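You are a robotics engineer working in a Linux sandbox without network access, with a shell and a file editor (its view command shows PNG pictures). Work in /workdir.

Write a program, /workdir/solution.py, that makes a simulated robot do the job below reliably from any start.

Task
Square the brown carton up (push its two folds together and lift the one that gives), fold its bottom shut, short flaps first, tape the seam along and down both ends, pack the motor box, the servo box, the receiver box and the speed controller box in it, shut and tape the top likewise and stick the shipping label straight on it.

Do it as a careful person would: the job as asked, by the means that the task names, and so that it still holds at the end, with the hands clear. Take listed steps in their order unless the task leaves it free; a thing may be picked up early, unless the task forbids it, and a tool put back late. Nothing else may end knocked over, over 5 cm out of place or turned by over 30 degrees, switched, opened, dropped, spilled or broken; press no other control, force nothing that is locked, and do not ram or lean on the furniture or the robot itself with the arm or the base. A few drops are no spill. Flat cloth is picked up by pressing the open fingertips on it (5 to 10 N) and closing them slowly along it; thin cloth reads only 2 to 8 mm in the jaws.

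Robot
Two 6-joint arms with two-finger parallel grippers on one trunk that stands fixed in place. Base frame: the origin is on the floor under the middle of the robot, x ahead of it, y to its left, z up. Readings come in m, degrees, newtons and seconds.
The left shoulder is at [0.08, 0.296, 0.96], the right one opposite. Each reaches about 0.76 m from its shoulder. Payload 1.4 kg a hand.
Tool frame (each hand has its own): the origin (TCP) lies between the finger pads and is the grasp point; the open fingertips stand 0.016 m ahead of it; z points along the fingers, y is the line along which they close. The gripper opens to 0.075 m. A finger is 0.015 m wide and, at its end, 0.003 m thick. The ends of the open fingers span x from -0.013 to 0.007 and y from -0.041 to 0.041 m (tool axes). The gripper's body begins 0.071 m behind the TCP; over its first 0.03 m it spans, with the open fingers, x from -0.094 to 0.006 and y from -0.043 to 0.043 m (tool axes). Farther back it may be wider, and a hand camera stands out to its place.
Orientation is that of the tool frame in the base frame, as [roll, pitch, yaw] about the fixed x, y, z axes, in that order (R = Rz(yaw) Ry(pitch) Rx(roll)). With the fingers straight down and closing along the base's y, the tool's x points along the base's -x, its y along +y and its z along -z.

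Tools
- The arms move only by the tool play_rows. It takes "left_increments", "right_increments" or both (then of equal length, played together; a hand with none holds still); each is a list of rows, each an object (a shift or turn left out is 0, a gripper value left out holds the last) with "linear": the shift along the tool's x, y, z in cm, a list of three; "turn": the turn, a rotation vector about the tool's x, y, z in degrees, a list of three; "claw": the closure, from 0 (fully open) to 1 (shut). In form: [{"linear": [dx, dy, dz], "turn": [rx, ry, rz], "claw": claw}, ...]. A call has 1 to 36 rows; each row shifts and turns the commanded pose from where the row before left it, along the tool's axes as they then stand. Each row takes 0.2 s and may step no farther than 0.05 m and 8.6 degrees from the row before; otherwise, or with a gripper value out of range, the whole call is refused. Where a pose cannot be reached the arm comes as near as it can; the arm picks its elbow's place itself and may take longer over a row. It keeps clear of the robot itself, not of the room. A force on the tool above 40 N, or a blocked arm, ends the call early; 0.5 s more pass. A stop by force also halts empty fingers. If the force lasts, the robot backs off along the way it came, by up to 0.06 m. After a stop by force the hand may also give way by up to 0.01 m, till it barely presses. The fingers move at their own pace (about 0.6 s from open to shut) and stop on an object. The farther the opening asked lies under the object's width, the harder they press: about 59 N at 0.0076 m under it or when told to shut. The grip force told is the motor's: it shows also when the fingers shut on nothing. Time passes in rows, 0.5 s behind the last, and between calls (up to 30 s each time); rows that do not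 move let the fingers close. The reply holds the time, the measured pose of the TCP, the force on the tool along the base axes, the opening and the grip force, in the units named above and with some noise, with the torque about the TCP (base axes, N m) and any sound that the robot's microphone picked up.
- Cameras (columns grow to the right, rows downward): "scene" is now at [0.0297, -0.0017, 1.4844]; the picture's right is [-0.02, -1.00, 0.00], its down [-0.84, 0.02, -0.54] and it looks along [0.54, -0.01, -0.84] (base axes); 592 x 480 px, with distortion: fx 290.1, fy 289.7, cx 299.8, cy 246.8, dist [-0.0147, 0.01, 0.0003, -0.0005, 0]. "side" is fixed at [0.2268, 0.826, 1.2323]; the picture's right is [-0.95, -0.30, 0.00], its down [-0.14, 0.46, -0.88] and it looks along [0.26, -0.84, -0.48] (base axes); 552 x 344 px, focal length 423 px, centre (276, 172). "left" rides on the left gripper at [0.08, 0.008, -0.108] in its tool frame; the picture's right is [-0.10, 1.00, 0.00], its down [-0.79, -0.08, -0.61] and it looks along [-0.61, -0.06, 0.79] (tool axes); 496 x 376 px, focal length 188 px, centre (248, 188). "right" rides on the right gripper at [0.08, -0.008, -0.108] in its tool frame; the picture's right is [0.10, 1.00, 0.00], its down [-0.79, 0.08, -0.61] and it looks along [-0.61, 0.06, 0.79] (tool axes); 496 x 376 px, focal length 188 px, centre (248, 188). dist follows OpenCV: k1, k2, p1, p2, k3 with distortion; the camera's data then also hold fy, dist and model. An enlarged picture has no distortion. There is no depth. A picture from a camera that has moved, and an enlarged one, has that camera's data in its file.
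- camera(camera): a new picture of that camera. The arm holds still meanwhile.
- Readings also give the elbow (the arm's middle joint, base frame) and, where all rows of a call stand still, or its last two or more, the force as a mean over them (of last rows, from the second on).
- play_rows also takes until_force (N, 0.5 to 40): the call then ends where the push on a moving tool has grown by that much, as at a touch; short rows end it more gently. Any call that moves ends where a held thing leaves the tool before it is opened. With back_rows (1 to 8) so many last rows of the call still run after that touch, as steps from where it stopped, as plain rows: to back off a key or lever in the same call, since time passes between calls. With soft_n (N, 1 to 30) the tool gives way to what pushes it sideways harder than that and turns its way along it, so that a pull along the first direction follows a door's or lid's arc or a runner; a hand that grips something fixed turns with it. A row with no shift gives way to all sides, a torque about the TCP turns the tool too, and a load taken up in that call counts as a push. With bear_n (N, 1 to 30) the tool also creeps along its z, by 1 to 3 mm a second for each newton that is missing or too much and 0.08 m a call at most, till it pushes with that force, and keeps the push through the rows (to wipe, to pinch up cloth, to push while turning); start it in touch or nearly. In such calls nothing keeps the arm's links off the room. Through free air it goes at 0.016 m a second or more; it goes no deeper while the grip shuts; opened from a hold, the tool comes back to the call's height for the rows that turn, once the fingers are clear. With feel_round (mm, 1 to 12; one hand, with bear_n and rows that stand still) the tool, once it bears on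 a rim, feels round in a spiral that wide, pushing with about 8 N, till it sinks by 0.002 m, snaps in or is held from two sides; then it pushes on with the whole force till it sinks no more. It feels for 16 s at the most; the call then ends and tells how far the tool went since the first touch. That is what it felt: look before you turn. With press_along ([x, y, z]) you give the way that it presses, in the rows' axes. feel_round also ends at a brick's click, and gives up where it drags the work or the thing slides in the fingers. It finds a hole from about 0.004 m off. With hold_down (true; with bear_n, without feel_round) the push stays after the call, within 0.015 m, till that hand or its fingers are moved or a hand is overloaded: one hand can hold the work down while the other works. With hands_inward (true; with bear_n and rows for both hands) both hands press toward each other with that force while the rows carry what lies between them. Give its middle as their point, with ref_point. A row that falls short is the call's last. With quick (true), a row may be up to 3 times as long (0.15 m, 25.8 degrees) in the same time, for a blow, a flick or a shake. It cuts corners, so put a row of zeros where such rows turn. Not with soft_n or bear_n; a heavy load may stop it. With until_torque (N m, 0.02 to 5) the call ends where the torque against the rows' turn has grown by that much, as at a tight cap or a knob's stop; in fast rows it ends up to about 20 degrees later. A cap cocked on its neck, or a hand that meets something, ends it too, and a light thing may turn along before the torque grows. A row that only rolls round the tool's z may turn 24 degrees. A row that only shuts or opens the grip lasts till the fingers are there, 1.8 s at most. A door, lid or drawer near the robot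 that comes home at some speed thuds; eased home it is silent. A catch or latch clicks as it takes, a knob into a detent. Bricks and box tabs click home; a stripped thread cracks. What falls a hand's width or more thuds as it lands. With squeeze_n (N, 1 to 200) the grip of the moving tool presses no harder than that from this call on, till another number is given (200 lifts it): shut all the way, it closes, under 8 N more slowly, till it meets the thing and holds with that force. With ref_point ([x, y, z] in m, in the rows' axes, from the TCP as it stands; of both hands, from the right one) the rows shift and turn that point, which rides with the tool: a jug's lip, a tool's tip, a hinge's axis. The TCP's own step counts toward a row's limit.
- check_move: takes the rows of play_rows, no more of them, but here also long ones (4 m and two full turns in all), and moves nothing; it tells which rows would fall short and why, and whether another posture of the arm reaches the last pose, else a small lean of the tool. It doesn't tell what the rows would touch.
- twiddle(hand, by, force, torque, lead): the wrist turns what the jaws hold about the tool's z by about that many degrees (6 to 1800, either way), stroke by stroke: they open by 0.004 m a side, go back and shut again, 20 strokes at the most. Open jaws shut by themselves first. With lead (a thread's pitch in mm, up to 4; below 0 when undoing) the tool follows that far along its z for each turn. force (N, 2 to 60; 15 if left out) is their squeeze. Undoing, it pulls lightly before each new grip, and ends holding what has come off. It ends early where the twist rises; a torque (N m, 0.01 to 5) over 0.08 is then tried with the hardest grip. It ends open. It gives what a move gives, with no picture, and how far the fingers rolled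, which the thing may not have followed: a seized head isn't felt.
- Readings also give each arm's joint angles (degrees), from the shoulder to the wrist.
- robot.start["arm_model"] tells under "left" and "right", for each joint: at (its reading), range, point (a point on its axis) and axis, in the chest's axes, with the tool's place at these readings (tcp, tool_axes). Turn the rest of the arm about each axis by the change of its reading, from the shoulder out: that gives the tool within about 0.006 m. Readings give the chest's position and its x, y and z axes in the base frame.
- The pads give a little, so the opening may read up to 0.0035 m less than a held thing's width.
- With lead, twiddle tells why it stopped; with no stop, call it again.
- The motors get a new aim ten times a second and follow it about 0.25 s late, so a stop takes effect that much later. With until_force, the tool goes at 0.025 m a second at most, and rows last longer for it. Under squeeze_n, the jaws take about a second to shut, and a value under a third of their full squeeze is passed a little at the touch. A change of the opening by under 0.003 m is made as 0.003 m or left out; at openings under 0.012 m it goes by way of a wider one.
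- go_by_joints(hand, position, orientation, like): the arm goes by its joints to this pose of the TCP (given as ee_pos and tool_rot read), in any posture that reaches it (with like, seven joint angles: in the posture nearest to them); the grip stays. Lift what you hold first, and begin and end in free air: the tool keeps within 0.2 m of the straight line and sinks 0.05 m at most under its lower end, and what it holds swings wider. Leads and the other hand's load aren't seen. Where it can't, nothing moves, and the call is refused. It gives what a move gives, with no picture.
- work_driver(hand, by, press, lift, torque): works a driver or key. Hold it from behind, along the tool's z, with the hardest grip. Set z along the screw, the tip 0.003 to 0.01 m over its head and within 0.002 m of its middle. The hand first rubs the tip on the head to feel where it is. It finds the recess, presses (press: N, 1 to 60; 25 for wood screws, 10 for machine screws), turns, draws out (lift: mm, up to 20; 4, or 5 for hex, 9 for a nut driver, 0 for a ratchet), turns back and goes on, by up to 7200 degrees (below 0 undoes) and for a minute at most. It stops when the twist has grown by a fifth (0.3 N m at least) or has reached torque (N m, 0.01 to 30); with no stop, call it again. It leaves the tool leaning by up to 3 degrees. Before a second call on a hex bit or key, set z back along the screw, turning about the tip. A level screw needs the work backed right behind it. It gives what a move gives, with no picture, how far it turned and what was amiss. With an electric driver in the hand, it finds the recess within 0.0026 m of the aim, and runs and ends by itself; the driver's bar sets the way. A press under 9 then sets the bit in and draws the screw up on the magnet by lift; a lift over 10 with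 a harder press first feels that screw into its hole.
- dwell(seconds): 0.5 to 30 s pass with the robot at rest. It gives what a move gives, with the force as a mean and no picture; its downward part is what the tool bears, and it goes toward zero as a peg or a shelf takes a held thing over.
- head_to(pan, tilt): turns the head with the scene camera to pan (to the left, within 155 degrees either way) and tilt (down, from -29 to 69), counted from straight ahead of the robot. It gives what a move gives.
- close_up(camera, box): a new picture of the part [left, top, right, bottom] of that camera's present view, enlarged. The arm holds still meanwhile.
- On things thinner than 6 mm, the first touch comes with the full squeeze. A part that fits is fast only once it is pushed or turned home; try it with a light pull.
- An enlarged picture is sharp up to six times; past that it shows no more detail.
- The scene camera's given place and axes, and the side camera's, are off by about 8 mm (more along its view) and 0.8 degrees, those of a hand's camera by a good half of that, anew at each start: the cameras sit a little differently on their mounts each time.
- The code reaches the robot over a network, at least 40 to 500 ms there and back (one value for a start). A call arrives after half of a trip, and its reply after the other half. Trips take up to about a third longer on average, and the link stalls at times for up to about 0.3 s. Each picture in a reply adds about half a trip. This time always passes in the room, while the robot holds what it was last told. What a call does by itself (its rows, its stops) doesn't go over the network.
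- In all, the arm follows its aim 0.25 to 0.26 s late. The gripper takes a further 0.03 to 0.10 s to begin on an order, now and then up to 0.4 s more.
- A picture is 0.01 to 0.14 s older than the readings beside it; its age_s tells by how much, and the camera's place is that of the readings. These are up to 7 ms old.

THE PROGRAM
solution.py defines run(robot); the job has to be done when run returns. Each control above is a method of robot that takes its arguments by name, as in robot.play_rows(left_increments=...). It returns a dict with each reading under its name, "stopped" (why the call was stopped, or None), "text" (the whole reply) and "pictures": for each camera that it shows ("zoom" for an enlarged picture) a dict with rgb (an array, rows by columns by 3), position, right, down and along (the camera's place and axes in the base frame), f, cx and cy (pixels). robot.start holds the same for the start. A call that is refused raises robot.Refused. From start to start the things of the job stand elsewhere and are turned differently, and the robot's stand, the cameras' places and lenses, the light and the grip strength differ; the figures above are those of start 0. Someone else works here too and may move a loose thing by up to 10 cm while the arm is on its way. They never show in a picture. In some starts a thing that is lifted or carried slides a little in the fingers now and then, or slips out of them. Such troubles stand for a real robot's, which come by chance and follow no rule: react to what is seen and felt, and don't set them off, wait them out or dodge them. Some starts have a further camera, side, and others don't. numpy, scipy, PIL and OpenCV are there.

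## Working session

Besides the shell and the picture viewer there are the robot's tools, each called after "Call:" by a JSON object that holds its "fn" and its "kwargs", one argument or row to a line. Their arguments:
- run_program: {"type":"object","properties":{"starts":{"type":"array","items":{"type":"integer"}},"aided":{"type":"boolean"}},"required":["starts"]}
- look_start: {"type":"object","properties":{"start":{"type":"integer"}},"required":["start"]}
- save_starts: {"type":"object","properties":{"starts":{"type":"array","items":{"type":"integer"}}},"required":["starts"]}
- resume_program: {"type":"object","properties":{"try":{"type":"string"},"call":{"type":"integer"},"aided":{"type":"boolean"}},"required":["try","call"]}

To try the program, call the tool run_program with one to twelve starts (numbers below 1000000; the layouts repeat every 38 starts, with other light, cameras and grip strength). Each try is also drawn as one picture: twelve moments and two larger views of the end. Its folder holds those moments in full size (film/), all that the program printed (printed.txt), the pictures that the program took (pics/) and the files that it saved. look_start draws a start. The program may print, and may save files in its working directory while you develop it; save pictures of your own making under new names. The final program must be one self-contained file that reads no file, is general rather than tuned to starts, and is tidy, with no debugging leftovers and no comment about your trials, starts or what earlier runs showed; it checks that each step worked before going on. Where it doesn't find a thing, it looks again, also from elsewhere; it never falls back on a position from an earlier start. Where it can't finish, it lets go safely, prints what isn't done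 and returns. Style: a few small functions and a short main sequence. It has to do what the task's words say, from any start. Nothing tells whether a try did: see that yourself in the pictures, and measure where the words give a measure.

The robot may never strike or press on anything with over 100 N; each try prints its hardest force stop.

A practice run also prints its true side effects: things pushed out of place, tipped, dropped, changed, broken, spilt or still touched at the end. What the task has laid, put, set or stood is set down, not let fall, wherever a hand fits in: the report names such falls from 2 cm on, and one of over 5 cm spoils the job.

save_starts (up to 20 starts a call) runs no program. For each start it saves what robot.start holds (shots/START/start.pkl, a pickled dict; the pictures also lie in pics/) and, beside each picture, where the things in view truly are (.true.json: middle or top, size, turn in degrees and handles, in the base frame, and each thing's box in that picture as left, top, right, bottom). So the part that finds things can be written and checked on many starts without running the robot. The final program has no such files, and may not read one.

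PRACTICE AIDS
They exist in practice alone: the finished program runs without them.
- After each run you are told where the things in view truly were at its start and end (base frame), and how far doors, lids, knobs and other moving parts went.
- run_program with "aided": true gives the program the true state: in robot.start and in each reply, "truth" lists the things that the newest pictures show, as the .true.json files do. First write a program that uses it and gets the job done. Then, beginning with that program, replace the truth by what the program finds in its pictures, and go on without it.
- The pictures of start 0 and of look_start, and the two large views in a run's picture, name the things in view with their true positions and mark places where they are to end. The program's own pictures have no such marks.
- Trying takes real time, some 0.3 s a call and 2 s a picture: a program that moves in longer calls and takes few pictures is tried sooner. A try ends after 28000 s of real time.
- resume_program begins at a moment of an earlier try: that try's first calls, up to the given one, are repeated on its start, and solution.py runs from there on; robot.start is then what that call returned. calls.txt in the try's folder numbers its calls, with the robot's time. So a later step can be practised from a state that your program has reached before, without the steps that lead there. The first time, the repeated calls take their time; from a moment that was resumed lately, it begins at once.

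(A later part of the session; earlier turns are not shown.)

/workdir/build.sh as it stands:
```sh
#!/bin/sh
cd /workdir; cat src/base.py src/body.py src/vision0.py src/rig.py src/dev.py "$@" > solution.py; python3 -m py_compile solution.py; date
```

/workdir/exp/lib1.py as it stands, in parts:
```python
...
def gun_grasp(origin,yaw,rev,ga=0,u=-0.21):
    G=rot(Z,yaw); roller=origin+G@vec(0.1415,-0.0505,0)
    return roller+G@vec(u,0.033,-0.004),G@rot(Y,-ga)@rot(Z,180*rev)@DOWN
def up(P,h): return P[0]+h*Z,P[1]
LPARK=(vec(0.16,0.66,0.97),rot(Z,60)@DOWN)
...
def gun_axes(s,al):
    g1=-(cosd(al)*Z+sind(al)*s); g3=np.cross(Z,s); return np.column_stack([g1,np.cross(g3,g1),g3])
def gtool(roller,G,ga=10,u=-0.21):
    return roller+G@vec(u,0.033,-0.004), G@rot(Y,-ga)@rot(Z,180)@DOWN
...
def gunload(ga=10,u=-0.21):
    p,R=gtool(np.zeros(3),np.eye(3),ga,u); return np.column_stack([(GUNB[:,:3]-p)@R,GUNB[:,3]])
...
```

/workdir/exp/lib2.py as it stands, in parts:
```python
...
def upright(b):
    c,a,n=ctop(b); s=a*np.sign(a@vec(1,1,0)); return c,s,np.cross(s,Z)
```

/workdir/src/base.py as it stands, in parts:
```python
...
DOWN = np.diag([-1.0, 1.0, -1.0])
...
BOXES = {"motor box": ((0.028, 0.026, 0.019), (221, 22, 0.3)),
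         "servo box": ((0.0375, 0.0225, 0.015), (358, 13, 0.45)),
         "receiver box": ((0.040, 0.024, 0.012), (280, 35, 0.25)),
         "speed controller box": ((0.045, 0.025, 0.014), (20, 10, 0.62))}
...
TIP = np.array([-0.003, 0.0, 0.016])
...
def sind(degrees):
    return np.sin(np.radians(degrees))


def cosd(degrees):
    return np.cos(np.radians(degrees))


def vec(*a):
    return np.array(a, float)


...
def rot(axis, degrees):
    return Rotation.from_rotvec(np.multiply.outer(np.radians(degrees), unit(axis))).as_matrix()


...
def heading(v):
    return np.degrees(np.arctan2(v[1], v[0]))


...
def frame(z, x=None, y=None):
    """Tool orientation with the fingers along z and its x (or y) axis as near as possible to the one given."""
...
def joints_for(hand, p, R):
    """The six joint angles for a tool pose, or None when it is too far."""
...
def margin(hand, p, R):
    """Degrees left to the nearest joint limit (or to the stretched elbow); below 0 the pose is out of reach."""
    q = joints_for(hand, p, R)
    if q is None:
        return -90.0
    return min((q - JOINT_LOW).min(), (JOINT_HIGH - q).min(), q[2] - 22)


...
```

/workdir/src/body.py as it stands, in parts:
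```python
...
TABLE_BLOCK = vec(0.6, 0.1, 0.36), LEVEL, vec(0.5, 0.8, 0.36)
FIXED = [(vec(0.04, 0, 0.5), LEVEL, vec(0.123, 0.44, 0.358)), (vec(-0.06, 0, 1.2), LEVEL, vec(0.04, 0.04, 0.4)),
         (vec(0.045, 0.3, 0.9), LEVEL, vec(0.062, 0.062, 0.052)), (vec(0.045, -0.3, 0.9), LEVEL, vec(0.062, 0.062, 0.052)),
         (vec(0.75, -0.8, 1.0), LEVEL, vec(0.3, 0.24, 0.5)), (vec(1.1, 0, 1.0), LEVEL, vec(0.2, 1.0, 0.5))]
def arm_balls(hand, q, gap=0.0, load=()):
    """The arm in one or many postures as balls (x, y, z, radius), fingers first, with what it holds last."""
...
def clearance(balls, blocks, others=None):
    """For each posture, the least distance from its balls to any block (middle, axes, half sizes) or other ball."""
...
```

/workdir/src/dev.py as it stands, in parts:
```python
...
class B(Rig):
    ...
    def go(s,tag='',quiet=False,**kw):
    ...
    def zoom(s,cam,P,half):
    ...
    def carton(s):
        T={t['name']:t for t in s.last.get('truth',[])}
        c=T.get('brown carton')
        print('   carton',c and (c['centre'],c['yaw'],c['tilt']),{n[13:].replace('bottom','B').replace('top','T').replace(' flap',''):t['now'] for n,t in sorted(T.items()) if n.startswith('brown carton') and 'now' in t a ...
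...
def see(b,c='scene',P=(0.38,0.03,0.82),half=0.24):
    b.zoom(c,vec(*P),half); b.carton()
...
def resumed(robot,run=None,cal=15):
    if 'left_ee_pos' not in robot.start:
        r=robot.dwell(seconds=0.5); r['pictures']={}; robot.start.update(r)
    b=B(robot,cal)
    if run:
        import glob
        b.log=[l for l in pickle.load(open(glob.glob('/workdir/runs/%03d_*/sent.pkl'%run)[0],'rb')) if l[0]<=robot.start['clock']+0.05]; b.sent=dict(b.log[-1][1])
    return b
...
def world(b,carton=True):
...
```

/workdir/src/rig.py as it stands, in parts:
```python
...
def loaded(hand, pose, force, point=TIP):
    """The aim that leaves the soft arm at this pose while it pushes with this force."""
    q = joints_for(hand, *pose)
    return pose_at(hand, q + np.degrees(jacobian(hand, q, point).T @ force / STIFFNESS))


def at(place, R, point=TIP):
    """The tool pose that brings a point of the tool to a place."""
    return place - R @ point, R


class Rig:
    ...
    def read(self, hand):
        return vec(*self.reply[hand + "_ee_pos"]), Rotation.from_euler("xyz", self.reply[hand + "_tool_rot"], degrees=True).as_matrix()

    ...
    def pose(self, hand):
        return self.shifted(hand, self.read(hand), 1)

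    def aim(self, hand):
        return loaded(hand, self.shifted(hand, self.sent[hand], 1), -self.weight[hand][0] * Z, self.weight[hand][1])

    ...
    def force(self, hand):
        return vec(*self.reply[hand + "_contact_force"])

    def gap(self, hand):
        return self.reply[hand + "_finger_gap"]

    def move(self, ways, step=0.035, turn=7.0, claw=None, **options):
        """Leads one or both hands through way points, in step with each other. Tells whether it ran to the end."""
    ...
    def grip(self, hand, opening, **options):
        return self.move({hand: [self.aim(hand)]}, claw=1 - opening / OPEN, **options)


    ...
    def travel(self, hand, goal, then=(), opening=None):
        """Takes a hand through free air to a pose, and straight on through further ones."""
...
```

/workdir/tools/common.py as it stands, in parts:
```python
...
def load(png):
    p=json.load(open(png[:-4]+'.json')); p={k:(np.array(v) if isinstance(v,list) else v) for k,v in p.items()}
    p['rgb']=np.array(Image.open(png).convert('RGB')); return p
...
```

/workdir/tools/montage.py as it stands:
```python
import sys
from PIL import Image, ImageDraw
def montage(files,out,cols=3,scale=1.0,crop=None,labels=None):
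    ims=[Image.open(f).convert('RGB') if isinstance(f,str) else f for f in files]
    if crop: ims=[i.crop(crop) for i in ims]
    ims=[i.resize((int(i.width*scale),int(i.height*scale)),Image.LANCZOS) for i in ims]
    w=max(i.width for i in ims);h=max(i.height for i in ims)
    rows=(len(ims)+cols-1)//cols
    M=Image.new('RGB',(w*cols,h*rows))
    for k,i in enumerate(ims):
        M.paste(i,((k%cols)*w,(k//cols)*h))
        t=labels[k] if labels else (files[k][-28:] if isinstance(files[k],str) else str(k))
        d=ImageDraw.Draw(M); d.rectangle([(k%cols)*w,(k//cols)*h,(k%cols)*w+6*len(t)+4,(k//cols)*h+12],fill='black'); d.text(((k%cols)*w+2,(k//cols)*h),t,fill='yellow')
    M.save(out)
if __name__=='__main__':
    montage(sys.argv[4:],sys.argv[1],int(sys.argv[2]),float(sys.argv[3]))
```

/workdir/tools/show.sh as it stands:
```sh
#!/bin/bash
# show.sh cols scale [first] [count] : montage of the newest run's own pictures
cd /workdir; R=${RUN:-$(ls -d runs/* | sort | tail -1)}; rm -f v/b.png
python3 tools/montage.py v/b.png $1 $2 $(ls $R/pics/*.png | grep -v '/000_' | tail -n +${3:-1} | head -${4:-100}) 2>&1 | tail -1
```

View /workdir/v/b.png

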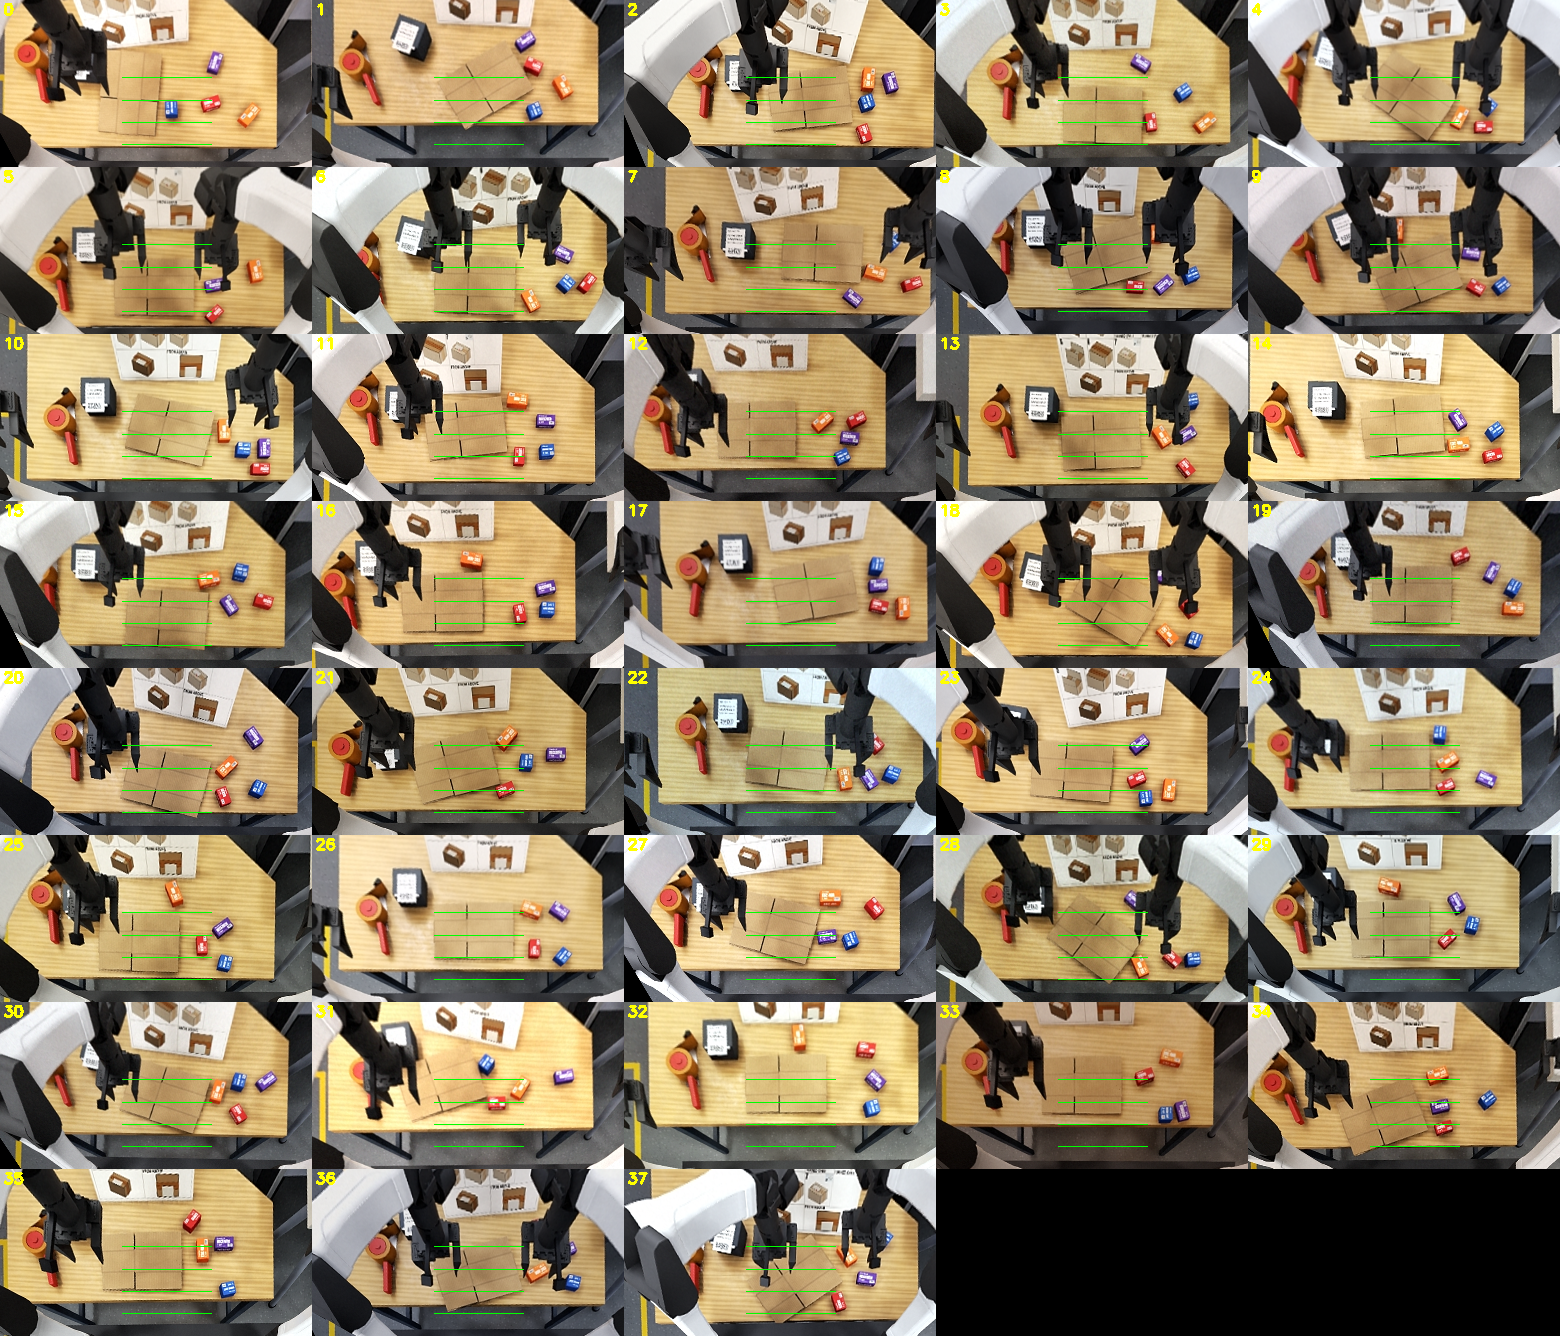

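```bash
cd /workdir && cat > tools/k16.py <<'E'
exec(open('/workdir/tools/common.py').read())
import itertools
exec(open('/workdir/exp/lib1.py').read())
SEQ=[(-0.15,-0.02,-8),(-0.14,-0.04,-8),(-0.116,-0.002,-8),(-0.118,0.022,-8),(-0.035,0.012,0),(0.06,0.012,25),(0.10,0.012,35),(0.135,0.016,50),(0.135,-0.008,60),(0.118,-0.06,60),(0.118,-0.06,35),(0.16,-0.06,35)]
for z in (0.899,0.825):
  for cx,cy in ((0.39,0.05),(0.42,0.05),(0.45,0.05),(0.45,0.09),(0.45,0.0),(0.39,0.0)):
    for yaw in (25,35,45,55,65):
        s=rot(Z,yaw)@X; T=vec(cx,cy,z)
        P=[gtool(T+d*s+dz*Z,gun_axes(s,al)) for d,dz,al in SEQ]
        m=[round(margin('left',*p)) for p in P]
        k=None
        if min(m)>-20:
            k=(1000*clearance(arm_balls('left',np.array([joints_for('left',*p) for p in P]),0.02,gunload()),FIXED+[TABLE_BLOCK])).round().min()
        print(z,cx,cy,yaw,min(m),m,k)
E
python3 tools/k16.py
```

```text
0.899 0.39 0.05 25 -90 [37, 32, 40, 46, 50, 27, 20, 0, -90, 12, 19, 18] None
0.899 0.39 0.05 35 16 [43, 39, 45, 51, 50, 36, 27, 19, 16, 17, 26, 23] 50.0
0.899 0.39 0.05 45 21 [52, 47, 52, 58, 51, 46, 35, 25, 21, 22, 33, 29] 63.0
0.899 0.39 0.05 55 27 [45, 46, 49, 49, 54, 55, 43, 31, 27, 28, 41, 36] 85.0
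0.899 0.39 0.05 65 32 [37, 38, 40, 40, 57, 49, 50, 37, 32, 34, 40, 43] 102.0
0.899 0.42 0.05 25 -90 [38, 34, 42, 48, 54, 27, 20, -90, -90, -90, 19, 18] None
0.899 0.42 0.05 35 17 [45, 40, 47, 52, 54, 35, 27, 20, 17, 17, 26, 24] 65.0
0.899 0.42 0.05 45 22 [53, 49, 54, 59, 55, 45, 35, 25, 22, 23, 33, 30] 84.0
0.899 0.42 0.05 55 28 [50, 51, 54, 54, 57, 56, 43, 32, 28, 29, 41, 37] 105.0
0.899 0.42 0.05 65 34 [41, 42, 44, 44, 61, 54, 53, 38, 34, 35, 46, 45] 105.0
0.899 0.45 0.05 25 -90 [40, 36, 45, 50, 52, 26, 16, -90, -90, -90, 19, -90] None
0.899 0.45 0.05 35 -90 [47, 43, 50, 55, 58, 35, 27, -90, -90, 17, 26, 24] None
0.899 0.45 0.05 45 23 [55, 51, 56, 62, 59, 45, 35, 26, 23, 24, 34, 30] 105.0
0.899 0.45 0.05 55 29 [54, 55, 59, 58, 61, 56, 44, 33, 29, 30, 42, 38] 105.0
0.899 0.45 0.05 65 35 [45, 46, 48, 48, 65, 59, 53, 40, 35, 37, 51, 46] 105.0
0.899 0.45 0.09 25 -90 [36, 32, 41, 46, 45, 22, 9, -90, -90, -90, 16, -90] None
0.899 0.45 0.09 35 -90 [41, 37, 44, 50, 55, 30, 23, -90, -90, 7, 22, 20] None
0.899 0.45 0.09 45 19 [48, 44, 50, 55, 55, 39, 30, 22, 19, 20, 29, 26] 105.0
0.899 0.45 0.09 55 25 [57, 53, 58, 61, 56, 49, 38, 28, 25, 26, 36, 33] 105.0
0.899 0.45 0.09 65 30 [47, 48, 51, 51, 59, 59, 47, 34, 30, 32, 45, 40] 105.0
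0.899 0.45 0.0 25 -90 [47, 44, 51, 57, 59, 32, 16, -90, -90, -90, 24, -90] None
0.899 0.45 0.0 35 -90 [56, 51, 58, 63, 64, 41, 33, 2, -90, 22, 32, 29] None
0.899 0.45 0.0 45 28 [62, 61, 66, 66, 65, 52, 41, 31, 28, 29, 40, 36] 105.0
0.899 0.45 0.0 55 34 [52, 53, 55, 55, 69, 64, 51, 39, 34, 36, 48, 44] 105.0
0.899 0.45 0.0 65 38 [42, 43, 45, 45, 60, 61, 61, 46, 42, 38, 53, 53] 105.0
0.899 0.39 0.0 25 -90 [44, 40, 47, 52, 55, 34, 26, 10, -90, 17, 25, 23] None
0.899 0.39 0.0 35 21 [52, 48, 53, 59, 56, 43, 33, 24, 21, 22, 32, 29] 50.0
0.899 0.39 0.0 45 27 [53, 54, 57, 57, 58, 54, 42, 31, 27, 28, 40, 36] 63.0
0.899 0.39 0.0 55 33 [44, 45, 47, 47, 62, 56, 51, 37, 33, 35, 49, 43] 85.0
0.899 0.39 0.0 65 32 [35, 36, 38, 38, 52, 51, 50, 45, 39, 32, 39, 43] 95.0
0.825 0.39 0.05 25 9 [22, 19, 25, 30, 35, 27, 20, 14, 9, 12, 19, 18] -23.0
0.825 0.39 0.05 35 16 [30, 27, 31, 35, 35, 36, 27, 19, 16, 17, 26, 23] -2.0
0.825 0.39 0.05 45 21 [40, 36, 39, 43, 36, 46, 35, 25, 21, 22, 33, 29] 23.0
0.825 0.39 0.05 55 27 [45, 46, 48, 49, 39, 41, 43, 31, 27, 28, 41, 36] 31.0
0.825 0.39 0.05 65 19 [37, 38, 40, 40, 44, 34, 38, 37, 32, 19, 32, 38] 31.0
0.825 0.42 0.05 25 -90 [24, 21, 27, 32, 39, 27, 20, -90, -90, -90, 19, 18] None
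0.825 0.42 0.05 35 17 [32, 28, 33, 37, 39, 35, 27, 20, 17, 17, 26, 24] 24.0
0.825 0.42 0.05 45 22 [41, 38, 41, 45, 40, 45, 35, 25, 22, 23, 33, 30] 31.0
0.825 0.42 0.05 55 28 [50, 49, 50, 54, 43, 47, 43, 32, 28, 29, 41, 37] 31.0
0.825 0.42 0.05 65 23 [41, 42, 44, 44, 47, 40, 44, 38, 34, 23, 37, 40] 31.0
0.825 0.45 0.05 25 -90 [26, 24, 31, 35, 45, 26, 20, -90, -90, -90, 19, 4] None
0.825 0.45 0.05 35 -90 [34, 31, 36, 40, 44, 35, 27, 20, -90, 18, 26, 24] None
0.825 0.45 0.05 45 23 [44, 40, 44, 47, 44, 45, 35, 26, 23, 24, 34, 30] 31.0
0.825 0.45 0.05 55 29 [54, 51, 53, 57, 47, 54, 44, 33, 29, 30, 42, 38] 31.0
0.825 0.45 0.05 65 27 [45, 46, 48, 48, 51, 46, 51, 40, 35, 27, 39, 42] 31.0
0.825 0.45 0.09 25 -90 [21, 18, 26, 30, 42, 22, 16, -90, -90, -90, 16, -90] None
0.825 0.45 0.09 35 -90 [27, 24, 30, 34, 40, 30, 23, 14, -90, 14, 22, 20] None
0.825 0.45 0.09 45 19 [36, 32, 36, 41, 40, 39, 30, 22, 19, 20, 29, 26] 31.0
0.825 0.45 0.09 55 25 [46, 42, 45, 49, 42, 49, 38, 28, 25, 26, 36, 33] 31.0
0.825 0.45 0.09 65 30 [47, 48, 51, 51, 45, 45, 47, 34, 30, 30, 41, 40] 31.0
0.825 0.45 0.0 25 -90 [35, 32, 38, 42, 50, 32, 25, -90, -90, -90, 24, 8] None
0.825 0.45 0.0 35 9 [44, 41, 45, 49, 50, 41, 33, 25, 9, 23, 32, 29] 31.0
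0.825 0.45 0.0 45 28 [55, 51, 54, 57, 52, 52, 41, 31, 28, 29, 40, 36] 31.0
0.825 0.45 0.0 55 34 [52, 53, 55, 55, 55, 56, 51, 39, 34, 36, 44, 44] 31.0
0.825 0.45 0.0 65 24 [42, 43, 45, 45, 60, 48, 51, 46, 35, 24, 38, 40] 31.0
0.825 0.39 0.0 25 15 [31, 28, 33, 37, 40, 34, 26, 19, 15, 17, 25, 23] -23.0
0.825 0.39 0.0 35 21 [40, 37, 40, 44, 41, 43, 33, 24, 21, 22, 32, 29] -2.0
0.825 0.39 0.0 45 27 [51, 47, 49, 53, 44, 51, 42, 31, 27, 28, 40, 36] 23.0
0.825 0.39 0.0 55 26 [44, 45, 47, 47, 48, 43, 48, 37, 33, 26, 39, 42] 31.0
0.825 0.39 0.0 65 15 [35, 36, 38, 38, 52, 37, 37, 43, 29, 15, 31, 35] 31.0
```

```bash
cd /workdir && cat > exp/lib4.py <<'E'
def cblock(b,top,s,z):
    b.things['carton']=[(vec(*top[:2],(z+0.72)/2),rot(Z,heading(s)),vec(0.109,0.079,(z-0.72)/2+0.003))]
def hold_and_gun(b,z,o,gy):
    see(b); c,s,n=upright(b); top=vec(*c[:2],z); print('top',top,heading(s))
    p,R=b.aim('left'); b.go('off',left=[(p+0.02*Z-0.16*n,R)],quiet=True)
    lean=rot(Z,-138)@s; Rh=frame(-Z*cosd(52)-sind(52)*lean,x=lean)
    H=lambda z,f=0: loaded('right',at(top+0.055*s+(z+0.007)*Z,Rh),-f*Z)
    b.go('over',right=[H(0.08),H(0.055)],claw=0,quiet=True); b.go('hold',right=[H(0.025,5),H(0,15)],step=0.02); see(b); b.zoom('side',top,0.2)
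    cblock(b,top,s,z)
    G=gun_grasp(o,gy,1,10); b.travel('left',up(G,0.07),opening=0.06); del b.things['gun']
    b.go('down',left=[G],step=0.02,quiet=True); b.grip('left',0); print(b.gap('left'))
    b.go('lift',left=[up(G,0.1)],step=0.02,quiet=True); see(b)
    b.load['left']=gunload()
def tape(b,z):
    c,s,n=upright(b); top=vec(*c[:2],z); T=top+0.002*Z; cblock(b,top,s,z)
    p,R=gtool(np.zeros(3),np.eye(3)); RO=-p@R; side=[0.0]
    b.weight['left']=(4.0,(vec(-0.125,0.04,0)-p)@R)
    def L(d,dz,al,F=0*Z): return loaded('left',gtool(T+d*s+dz*Z+side[0]*n,gun_axes(s,al)),F,RO)
    def rep(tag,d=None,fix=True):
        p,R=b.pose('left'); q=p+R@RO-T; G=R@gtool(np.zeros(3),np.eye(3))[1].T
        print(tag,'roller',(1000*vec(q@s,q@n,q[2])).round(1),'al',np.degrees(np.arctan2(-G[:,0]@s,-G[2,0])).round(1),'dq',(joints_for('left',*b.aim('left'))-joints_for('left',p,R)).round(1),b.force('left'),b.force('right'))
        if fix: side[0]-=0.7*q@n
        if d is not None: b.zoom('side',top+d*s,0.13); b.carton()
    b.travel('left',L(-0.15,-0.02,-8))
    b.move({'left':[L(-0.14,-0.04,-8)]},step=0.008); rep('air',-0.08)
    b.move({'left':[L(-0.116,-0.04,-8,6*s)]},step=0.008); rep('wall')
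    b.move({'left':[L(-0.116,-0.002,-8,6*s)]},step=0.008); rep('up')
    b.move({'left':[L(-0.118,0.0,-8),L(-0.118,0.022,-8),L(-0.095,0.022,-6),L(-0.095,0.012,-6,-8*Z)]},step=0.008); rep('corner')
    b.move({'left':[L(-0.035,0.012,0,-8*Z)]},step=0.01); rep('top')
    p,R=b.pose('right'); b.go('lift',right=[(p+0.03*Z,R),(p+0.04*Z+0.12*n,R)],quiet=True)
    b.move({'left':[L(0.06,0.012,25,-8*Z)]},step=0.01); rep('top',0)
    c,_,_=upright(b); top=vec(*c[:2],z); T=top+0.002*Z; print(top); cblock(b,top,s,z)
    lam=30; Rc=frame(-Z*cosd(lam)+s*sind(lam),x=n); inner=vec(-0.003,0.039*np.sign(Rc[:,1]@s),0.016)
    C=lambda dd,dz,F=0*Z: loaded('right',at(T+(-0.1086+0.0765*cosd(lam)-0.004+dd)*s+dz*Z+0.0*n,Rc,inner),F,inner)
    b.travel('right',C(-0.02,0.03)); b.go('clamp',right=[C(-0.01,0.005),C(0,0,-10*Z)],step=0.01)
    b.move({'left':[L(0.10,0.012,35,-8*Z)]},step=0.01); rep('top',0.05)
    b.move({'left':[L(0.10,0.016,38),L(0.135,0.016,50),L(0.135,-0.008,60)]},step=0.008); rep('out',0.08)
    b.move({'left':[L(0.118,-0.008,60,-6*s)],'right':[C(0,0,-10*Z+4*s)]},step=0.008); rep('wall2',0.08)
    b.move({'left':[L(0.118,-0.06,60,-6*s)]},step=0.008); rep('down',0.08)
    for al in (45,35):
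        b.move({'left':[L(0.118,-0.06,al,-6*s)]},step=0.008,turn=4); rep('tilt')
    b.move({'left':[L(0.13,-0.06,35),L(0.16,-0.06,35)],'right':[C(0,0,-10*Z)]},step=0.008); rep('away',0.08)
    b.go('lift',right=[C(-0.01,0.03),C(-0.03,0.06)],quiet=True)
    b.travel('right',(vec(0.25,-0.25,0.98),DOWN))
def gun_down(b,o,gy):
    G=gun_grasp(o,gy,1,10)
    b.travel('left',up(G,0.08)); b.go('down',left=[up(G,0.01),G],step=0.015); b.weight['left']=(0,TIP); b.go('rest',left=[G]); b.grip('left',0.06); b.go('up',left=[up(G,0.08)],quiet=True); b.load['left']=()
    b.things['gun']=[(o,rot(Z,gy),vec(0.155,0.065,0.03))]
E
cat > exp/e40.py <<'E'
def run(robot):
    b=resumed(robot,70)
    see(b); world(b,False); b.things={k:v for k,v in b.things.items() if k not in BOXES}; o,gy=vec(0.326,0.461,0.749),102; b.things['gun']=[(o,rot(Z,gy),vec(0.155,0.065,0.03))]
    hold_and_gun(b,0.823,o,gy); tape(b,0.823); gun_down(b,o,gy); b.travel('left',LPARK); see(b); b.zoom('side',vec(0.4,0.04,0.8),0.16)
    print([t for t in b.last['truth'] if 'tape' in t['name']])
E
./build.sh exp/lib1.py exp/lib2.py exp/lib3.py exp/lib4.py exp/e40.py
```

```text
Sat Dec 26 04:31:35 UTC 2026
```

Call:
{"fn": "resume_program", "kwargs": {
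  "try": "runs/070_start15",
  "call": 288,
  "aided": true
}}

```text
start 15: the program crashed; ended at 698 s after 26 calls; force stops 0; side effects: spares gun is still touched; picture: runs/071_start15/film.png
truly, at the start (base frame, m): brown carton middle [0.373, 0.127, 0.722], turned -94.0 degrees; motor box middle [0.569, -0.27, 0.739], turned -101.0 degrees; brown carton inside top [0.328, 0.13, 0.798], turned -94.0 degrees; servo box middle [0.447, -0.374, 0.735], turned 75.0 degrees; receiver box middle [0.429, -0.224, 0.732], turned 34.0 degrees; speed controller box middle [0.54, -0.132, 0.734], turned -75.0 degrees; shipping label middle [0.555, 0.377, 0.795], turned -91.0 degrees; brown carton left wall middle [0.375, 0.157, 0.728], turned to 2.0 degrees (shut 90.0, open 0.0); brown carton left bottom flap middle [0.29, 0.162, 0.728], turned to 0.0 degrees (shut 90.0, open 0.0); brown carton front bottom flap middle [0.284, 0.133, 0.722], turned to 0.0 degrees (shut 90.0, open 0.0); brown carton left top flap middle [0.46, 0.152, 0.728], turned to 0.0 degrees (shut 90.0, open 0.0); brown carton front top flap middle [0.462, 0.122, 0.722], turned to 0.0 degrees (shut 90.0, open 0.0); brown carton back wall middle [0.364, -0.022, 0.731], turned to 178.0 degrees (shut 90.0, open 0.0); brown carton back bottom flap middle [0.275, -0.017, 0.731], turned to 0.0 degrees (shut 90.0, open 0.0); brown carton back top flap middle [0.452, -0.028, 0.731], turned to 0.0 degrees (shut 90.0, open 0.0); brown carton right wall middle [0.362, -0.053, 0.724], turned to 2.0 degrees (shut 90.0, open 0.0)
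truly, at the end (base frame, m): brown carton middle [0.565, 0.076, 0.772], turned -143.0 degrees; motor box middle [0.528, 0.099, 0.745], turned -145.0 degrees; brown carton inside top [0.519, 0.137, 0.728], turned -143.0 degrees; servo box middle [0.58, 0.148, 0.742], turned -145.0 degrees; speed controller box middle [0.535, 0.188, 0.741], turned -145.0 degrees; shipping label middle [0.555, 0.377, 0.795], turned -91.0 degrees; red tape gun middle [0.426, 0.098, 0.977], turned -173.0 degrees; brown carton right wall middle [0.431, 0.071, 0.772], turned to 87.6 degrees (shut 90.0, open 0.0); brown carton right top flap middle [0.461, 0.095, 0.819], turned to 89.8 degrees (shut 90.0, open 0.0); brown carton right bottom flap middle [0.461, 0.095, 0.725], turned to 89.7 degrees (shut 90.0, open 0.0); brown carton back wall middle [0.468, 0.195, 0.772], turned to 92.4 degrees (shut 90.0, open 0.0); brown carton back top flap middle [0.491, 0.165, 0.823], turned to 90.1 degrees (shut 90.0, open 0.0); brown carton front top flap middle [0.542, 0.107, 0.823], turned to 90.1 degrees (shut 90.0, open 0.0); brown carton left top flap middle [0.572, 0.176, 0.819], turned to 89.8 degrees (shut 90.0, open 0.0); brown carton left wall middle [0.602, 0.2, 0.772], turned to 87.6 degrees (shut 90.0, open 0.0); carton leaflet middle [0.759, 0.023, 0.853], turned -84.0 degrees
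truly, parts that move: brown carton left wall turns from 90 (shut) to 0 (open) degrees: 2 at the start, 2 to 87.6 on the way, 87.6 at the end; brown carton left bottom flap turns from 90 (shut) to 0 (open) degrees: 0 at the start, 0 to 89.8 on the way, 89.7 at the end; brown carton front bottom flap turns from 90 (shut) to 0 (open) degrees: 0 at the start, 0 to 90.1 on the way, 90 at the end; brown carton left top flap turns from 90 (shut) to 0 (open) degrees: 0 at the start, -63.5 to 143.6 on the way, 89.8 at the end; brown carton front top flap turns from 90 (shut) to 0 (open) degrees: 0 at the start, -1.4 to 90.3 on the way, 90.1 at the end; brown carton back wall turns from 90 (shut) to 0 (open) degrees: 178 at the start, 92.4 to 178 on the way, 92.4 at the end; brown carton back bottom flap turns from 90 (shut) to 0 (open) degrees: 0 at the start, 0 to 90 on the way, 90 at the end; brown carton back top flap turns from 90 (shut) to 0 (open) degrees: 0 at the start, 0 to 90.3 on the way, 90.1 at the end
al -8.1 dq [-0.3  0.2 -0.1 -0.5 -0.1 -0.3] [ 0.7 -0.6 -1.8] [ 0.6  0.8 14.6]
   carton ([0.452, -0.018, 0.772], -136.0, 90) {'back T': 90.3, 'front B': 90.0, 'front T': 90.3, 'left B': 89.7, 'left T': 90.0, 'left wall': 87.6, 'right T': 90.1}
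    ['heard: rip']
wall roller [-113.2    0.3  -41.7] al -8.4 dq [-0.5  0.1 -0.2  3.3  4.5 -6.8] [-3.2 -9.3 -3.5] [-0.8 -0.6 15.5]
    ['heard: rip']
up roller [-112.8   -1.5   -5.3] al -8.4 dq [-0.4  0.2 -0.4  3.1  4.8 -6.9] [ -3.9  -4.9 -10.1] [-0.7 -0.2 15. ]
    ['left hand out of reach, approached as far as the arm can: row 7 (row 7: the arm would meet the other arm; short by 0.008 m and 0.0 degrees)']
    STOP None [('left', array([ 0.27  , -0.0933,  1.0421]), array([ 72.,  -5., 131., -25., 116.,  -3.]), array([ 0.8, -3.1, -5.1]))]
corner roller [-118.3    1.4   13.8] al -8.1 dq [ 0.   0.2  0.3  3.3 -0.2  0.2] [ 0.8 -3.1 -5.1] [-0.5  0.  13.8]
    ['heard: rip']
top roller [-105.6   -2.9    6.5] al 11.4 dq [-0.9  0.5 -0.1  8.   4.7 -9.5] [-3.4 -7.2  0.1] [-1.  -0.4 15.1]
top roller [43.9 -3.6 -0.7] al 28.0 dq [-0.2 -0.6 -1.1  5.3  1.4 -4.7] [-0.3 -1.7 -4.5] [-2.6 -1.2  0.1]
   carton ([0.565, 0.076, 0.772], -143.0, 90) {'back B': 90.0, 'back T': 90.2, 'front B': 90.0, 'front T': 90.2, 'left T': 89.9, 'right B': 89.7, 'right T': 89.9, 'right wall': 87.6}
[0.5164 0.1355 0.823 ]
    ["right hand out of reach, approached as far as the arm can: row 17 (row 17: the arm would meet the robot's body; short by 0.016 m and 2.0 degrees)", 'the right forearm leant on something, up to 11 N', 'heard: snap']
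    STOP None [('right', array([0.277 , 0.1426, 0.7896]), array([ 65.,  41.,  98.,  15.,  80., -67.]), array([-2.7, -6.9,  1.7]))]
Traceback (most recent call last):
  File "solution.py", line 689, in run
    hold_and_gun(b,0.823,o,gy); tape(b,0.823); gun_down(b,o,gy); b.travel('left',LPARK); see(b); b.zoom('side',vec(0.4,0.04,0.8),0.16)
                                ~~~~^^^^^^^^^
  File "solution.py", line 672, in tape
    b.travel('right',C(-0.02,0.03)); b.go('clamp',right=[C(-0.01,0.005),C(0,0,-10*Z)],step=0.01)
    ~~~~~~~~^^^^^^^^^^^^^^^^^^^^^^^
  File "solution.py", line 389, in travel
    raise Trouble("the %s arm was stopped on its way" % hand)
<run_path>.Trouble: the right arm was stopped on its way
```

```bash
cd /workdir && cat runs/071_start15/printed.txt | head -40; tools/show.sh 3 0.8
```

```text
   carton ([0.452, -0.018, 0.772], -136.0, 90) {'back B': 90.0, 'back T': 53.2, 'front B': 90.0, 'front T': 53.0, 'left T': 88.7, 'left wall': 87.6, 'right T': 88.7, 'right wall': 87.6}
   carton ([0.452, -0.018, 0.772], -136.0, 90) {'back B': 90.0, 'back T': 53.2, 'front B': 90.0, 'front T': 53.0, 'left T': 88.7, 'left wall': 87.6, 'right T': 88.7, 'right wall': 87.6}
top [0.3966 0.0352 0.823 ] 43.78112476486871
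hold r t=645.4 at [0.4357 0.0576 0.8371] err [19.2 25.9 30.4] rot [ 8.3 -5.4  2.3] F [-1.4, -0.4, 14.9] gap 0.075 
   carton ([0.452, -0.018, 0.772], -136.0, 90) {'back B': 90.0, 'back T': 90.3, 'front B': 90.0, 'front T': 90.3, 'left B': 89.7, 'left T': 90.1, 'left wall': 87.6, 'right T': 90.1}
0.0218
   carton ([0.452, -0.018, 0.772], -136.0, 90) {'back T': 90.3, 'front B': 90.0, 'front T': 90.3, 'left B': 89.7, 'left T': 90.1, 'left wall': 87.6, 'right T': 90.1}
air roller [-140.3   -3.9  -41.6] al -8.1 dq [-0.3  0.2 -0.1 -0.5 -0.1 -0.3] [ 0.7 -0.6 -1.8] [ 0.6  0.8 14.6]
   carton ([0.452, -0.018, 0.772], -136.0, 90) {'back T': 90.3, 'front B': 90.0, 'front T': 90.3, 'left B': 89.7, 'left T': 90.0, 'left wall': 87.6, 'right T': 90.1}
    ['heard: rip']
wall roller [-113.2    0.3  -41.7] al -8.4 dq [-0.5  0.1 -0.2  3.3  4.5 -6.8] [-3.2 -9.3 -3.5] [-0.8 -0.6 15.5]
    ['heard: rip']
up roller [-112.8   -1.5   -5.3] al -8.4 dq [-0.4  0.2 -0.4  3.1  4.8 -6.9] [ -3.9  -4.9 -10.1] [-0.7 -0.2 15. ]
    ['left hand out of reach, approached as far as the arm can: row 7 (row 7: the arm would meet the other arm; short by 0.008 m and 0.0 degrees)']
    STOP None [('left', array([ 0.27  , -0.0933,  1.0421]), array([ 72.,  -5., 131., -25., 116.,  -3.]), array([ 0.8, -3.1, -5.1]))]
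corner roller [-118.3    1.4   13.8] al -8.1 dq [ 0.   0.2  0.3  3.3 -0.2  0.2] [ 0.8 -3.1 -5.1] [-0.5  0.  13.8]
    ['heard: rip']
top roller [-105.6   -2.9    6.5] al 11.4 dq [-0.9  0.5 -0.1  8.   4.7 -9.5] [-3.4 -7.2  0.1] [-1.  -0.4 15.1]
top roller [43.9 -3.6 -0.7] al 28.0 dq [-0.2 -0.6 -1.1  5.3  1.4 -4.7] [-0.3 -1.7 -4.5] [-2.6 -1.2  0.1]
   carton ([0.565, 0.076, 0.772], -143.0, 90) {'back B': 90.0, 'back T': 90.2, 'front B': 90.0, 'front T': 90.2, 'left T': 89.9, 'right B': 89.7, 'right T': 89.9, 'right wall': 87.6}
[0.5164 0.1355 0.823 ]
    ["right hand out of reach, approached as far as the arm can: row 17 (row 17: the arm would meet the robot's body; short by 0.016 m and 2.0 degrees)", 'the right forearm leant on something, up to 11 N', 'heard: snap']
    STOP None [('right', array([0.277 , 0.1426, 0.7896]), array([ 65.,  41.,  98.,  15.,  80., -67.]), array([-2.7, -6.9,  1.7]))]
Traceback (most recent call last):
  File "solution.py", line 689, in run
    hold_and_gun(b,0.823,o,gy); tape(b,0.823); gun_down(b,o,gy); b.travel('left',LPARK); see(b); b.zoom('side',vec(0.4,0.04,0.8),0.16)
                                ~~~~^^^^^^^^^
  File "solution.py", line 672, in tape
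    b.travel('right',C(-0.02,0.03)); b.go('clamp',right=[C(-0.01,0.005),C(0,0,-10*Z)],step=0.01)
    ~~~~~~~~^^^^^^^^^^^^^^^^^^^^^^^
  File "solution.py", line 389, in travel
    raise Trouble("the %s arm was stopped on its way" % hand)
<run_path>.Trouble: the right arm was stopped on its way
```

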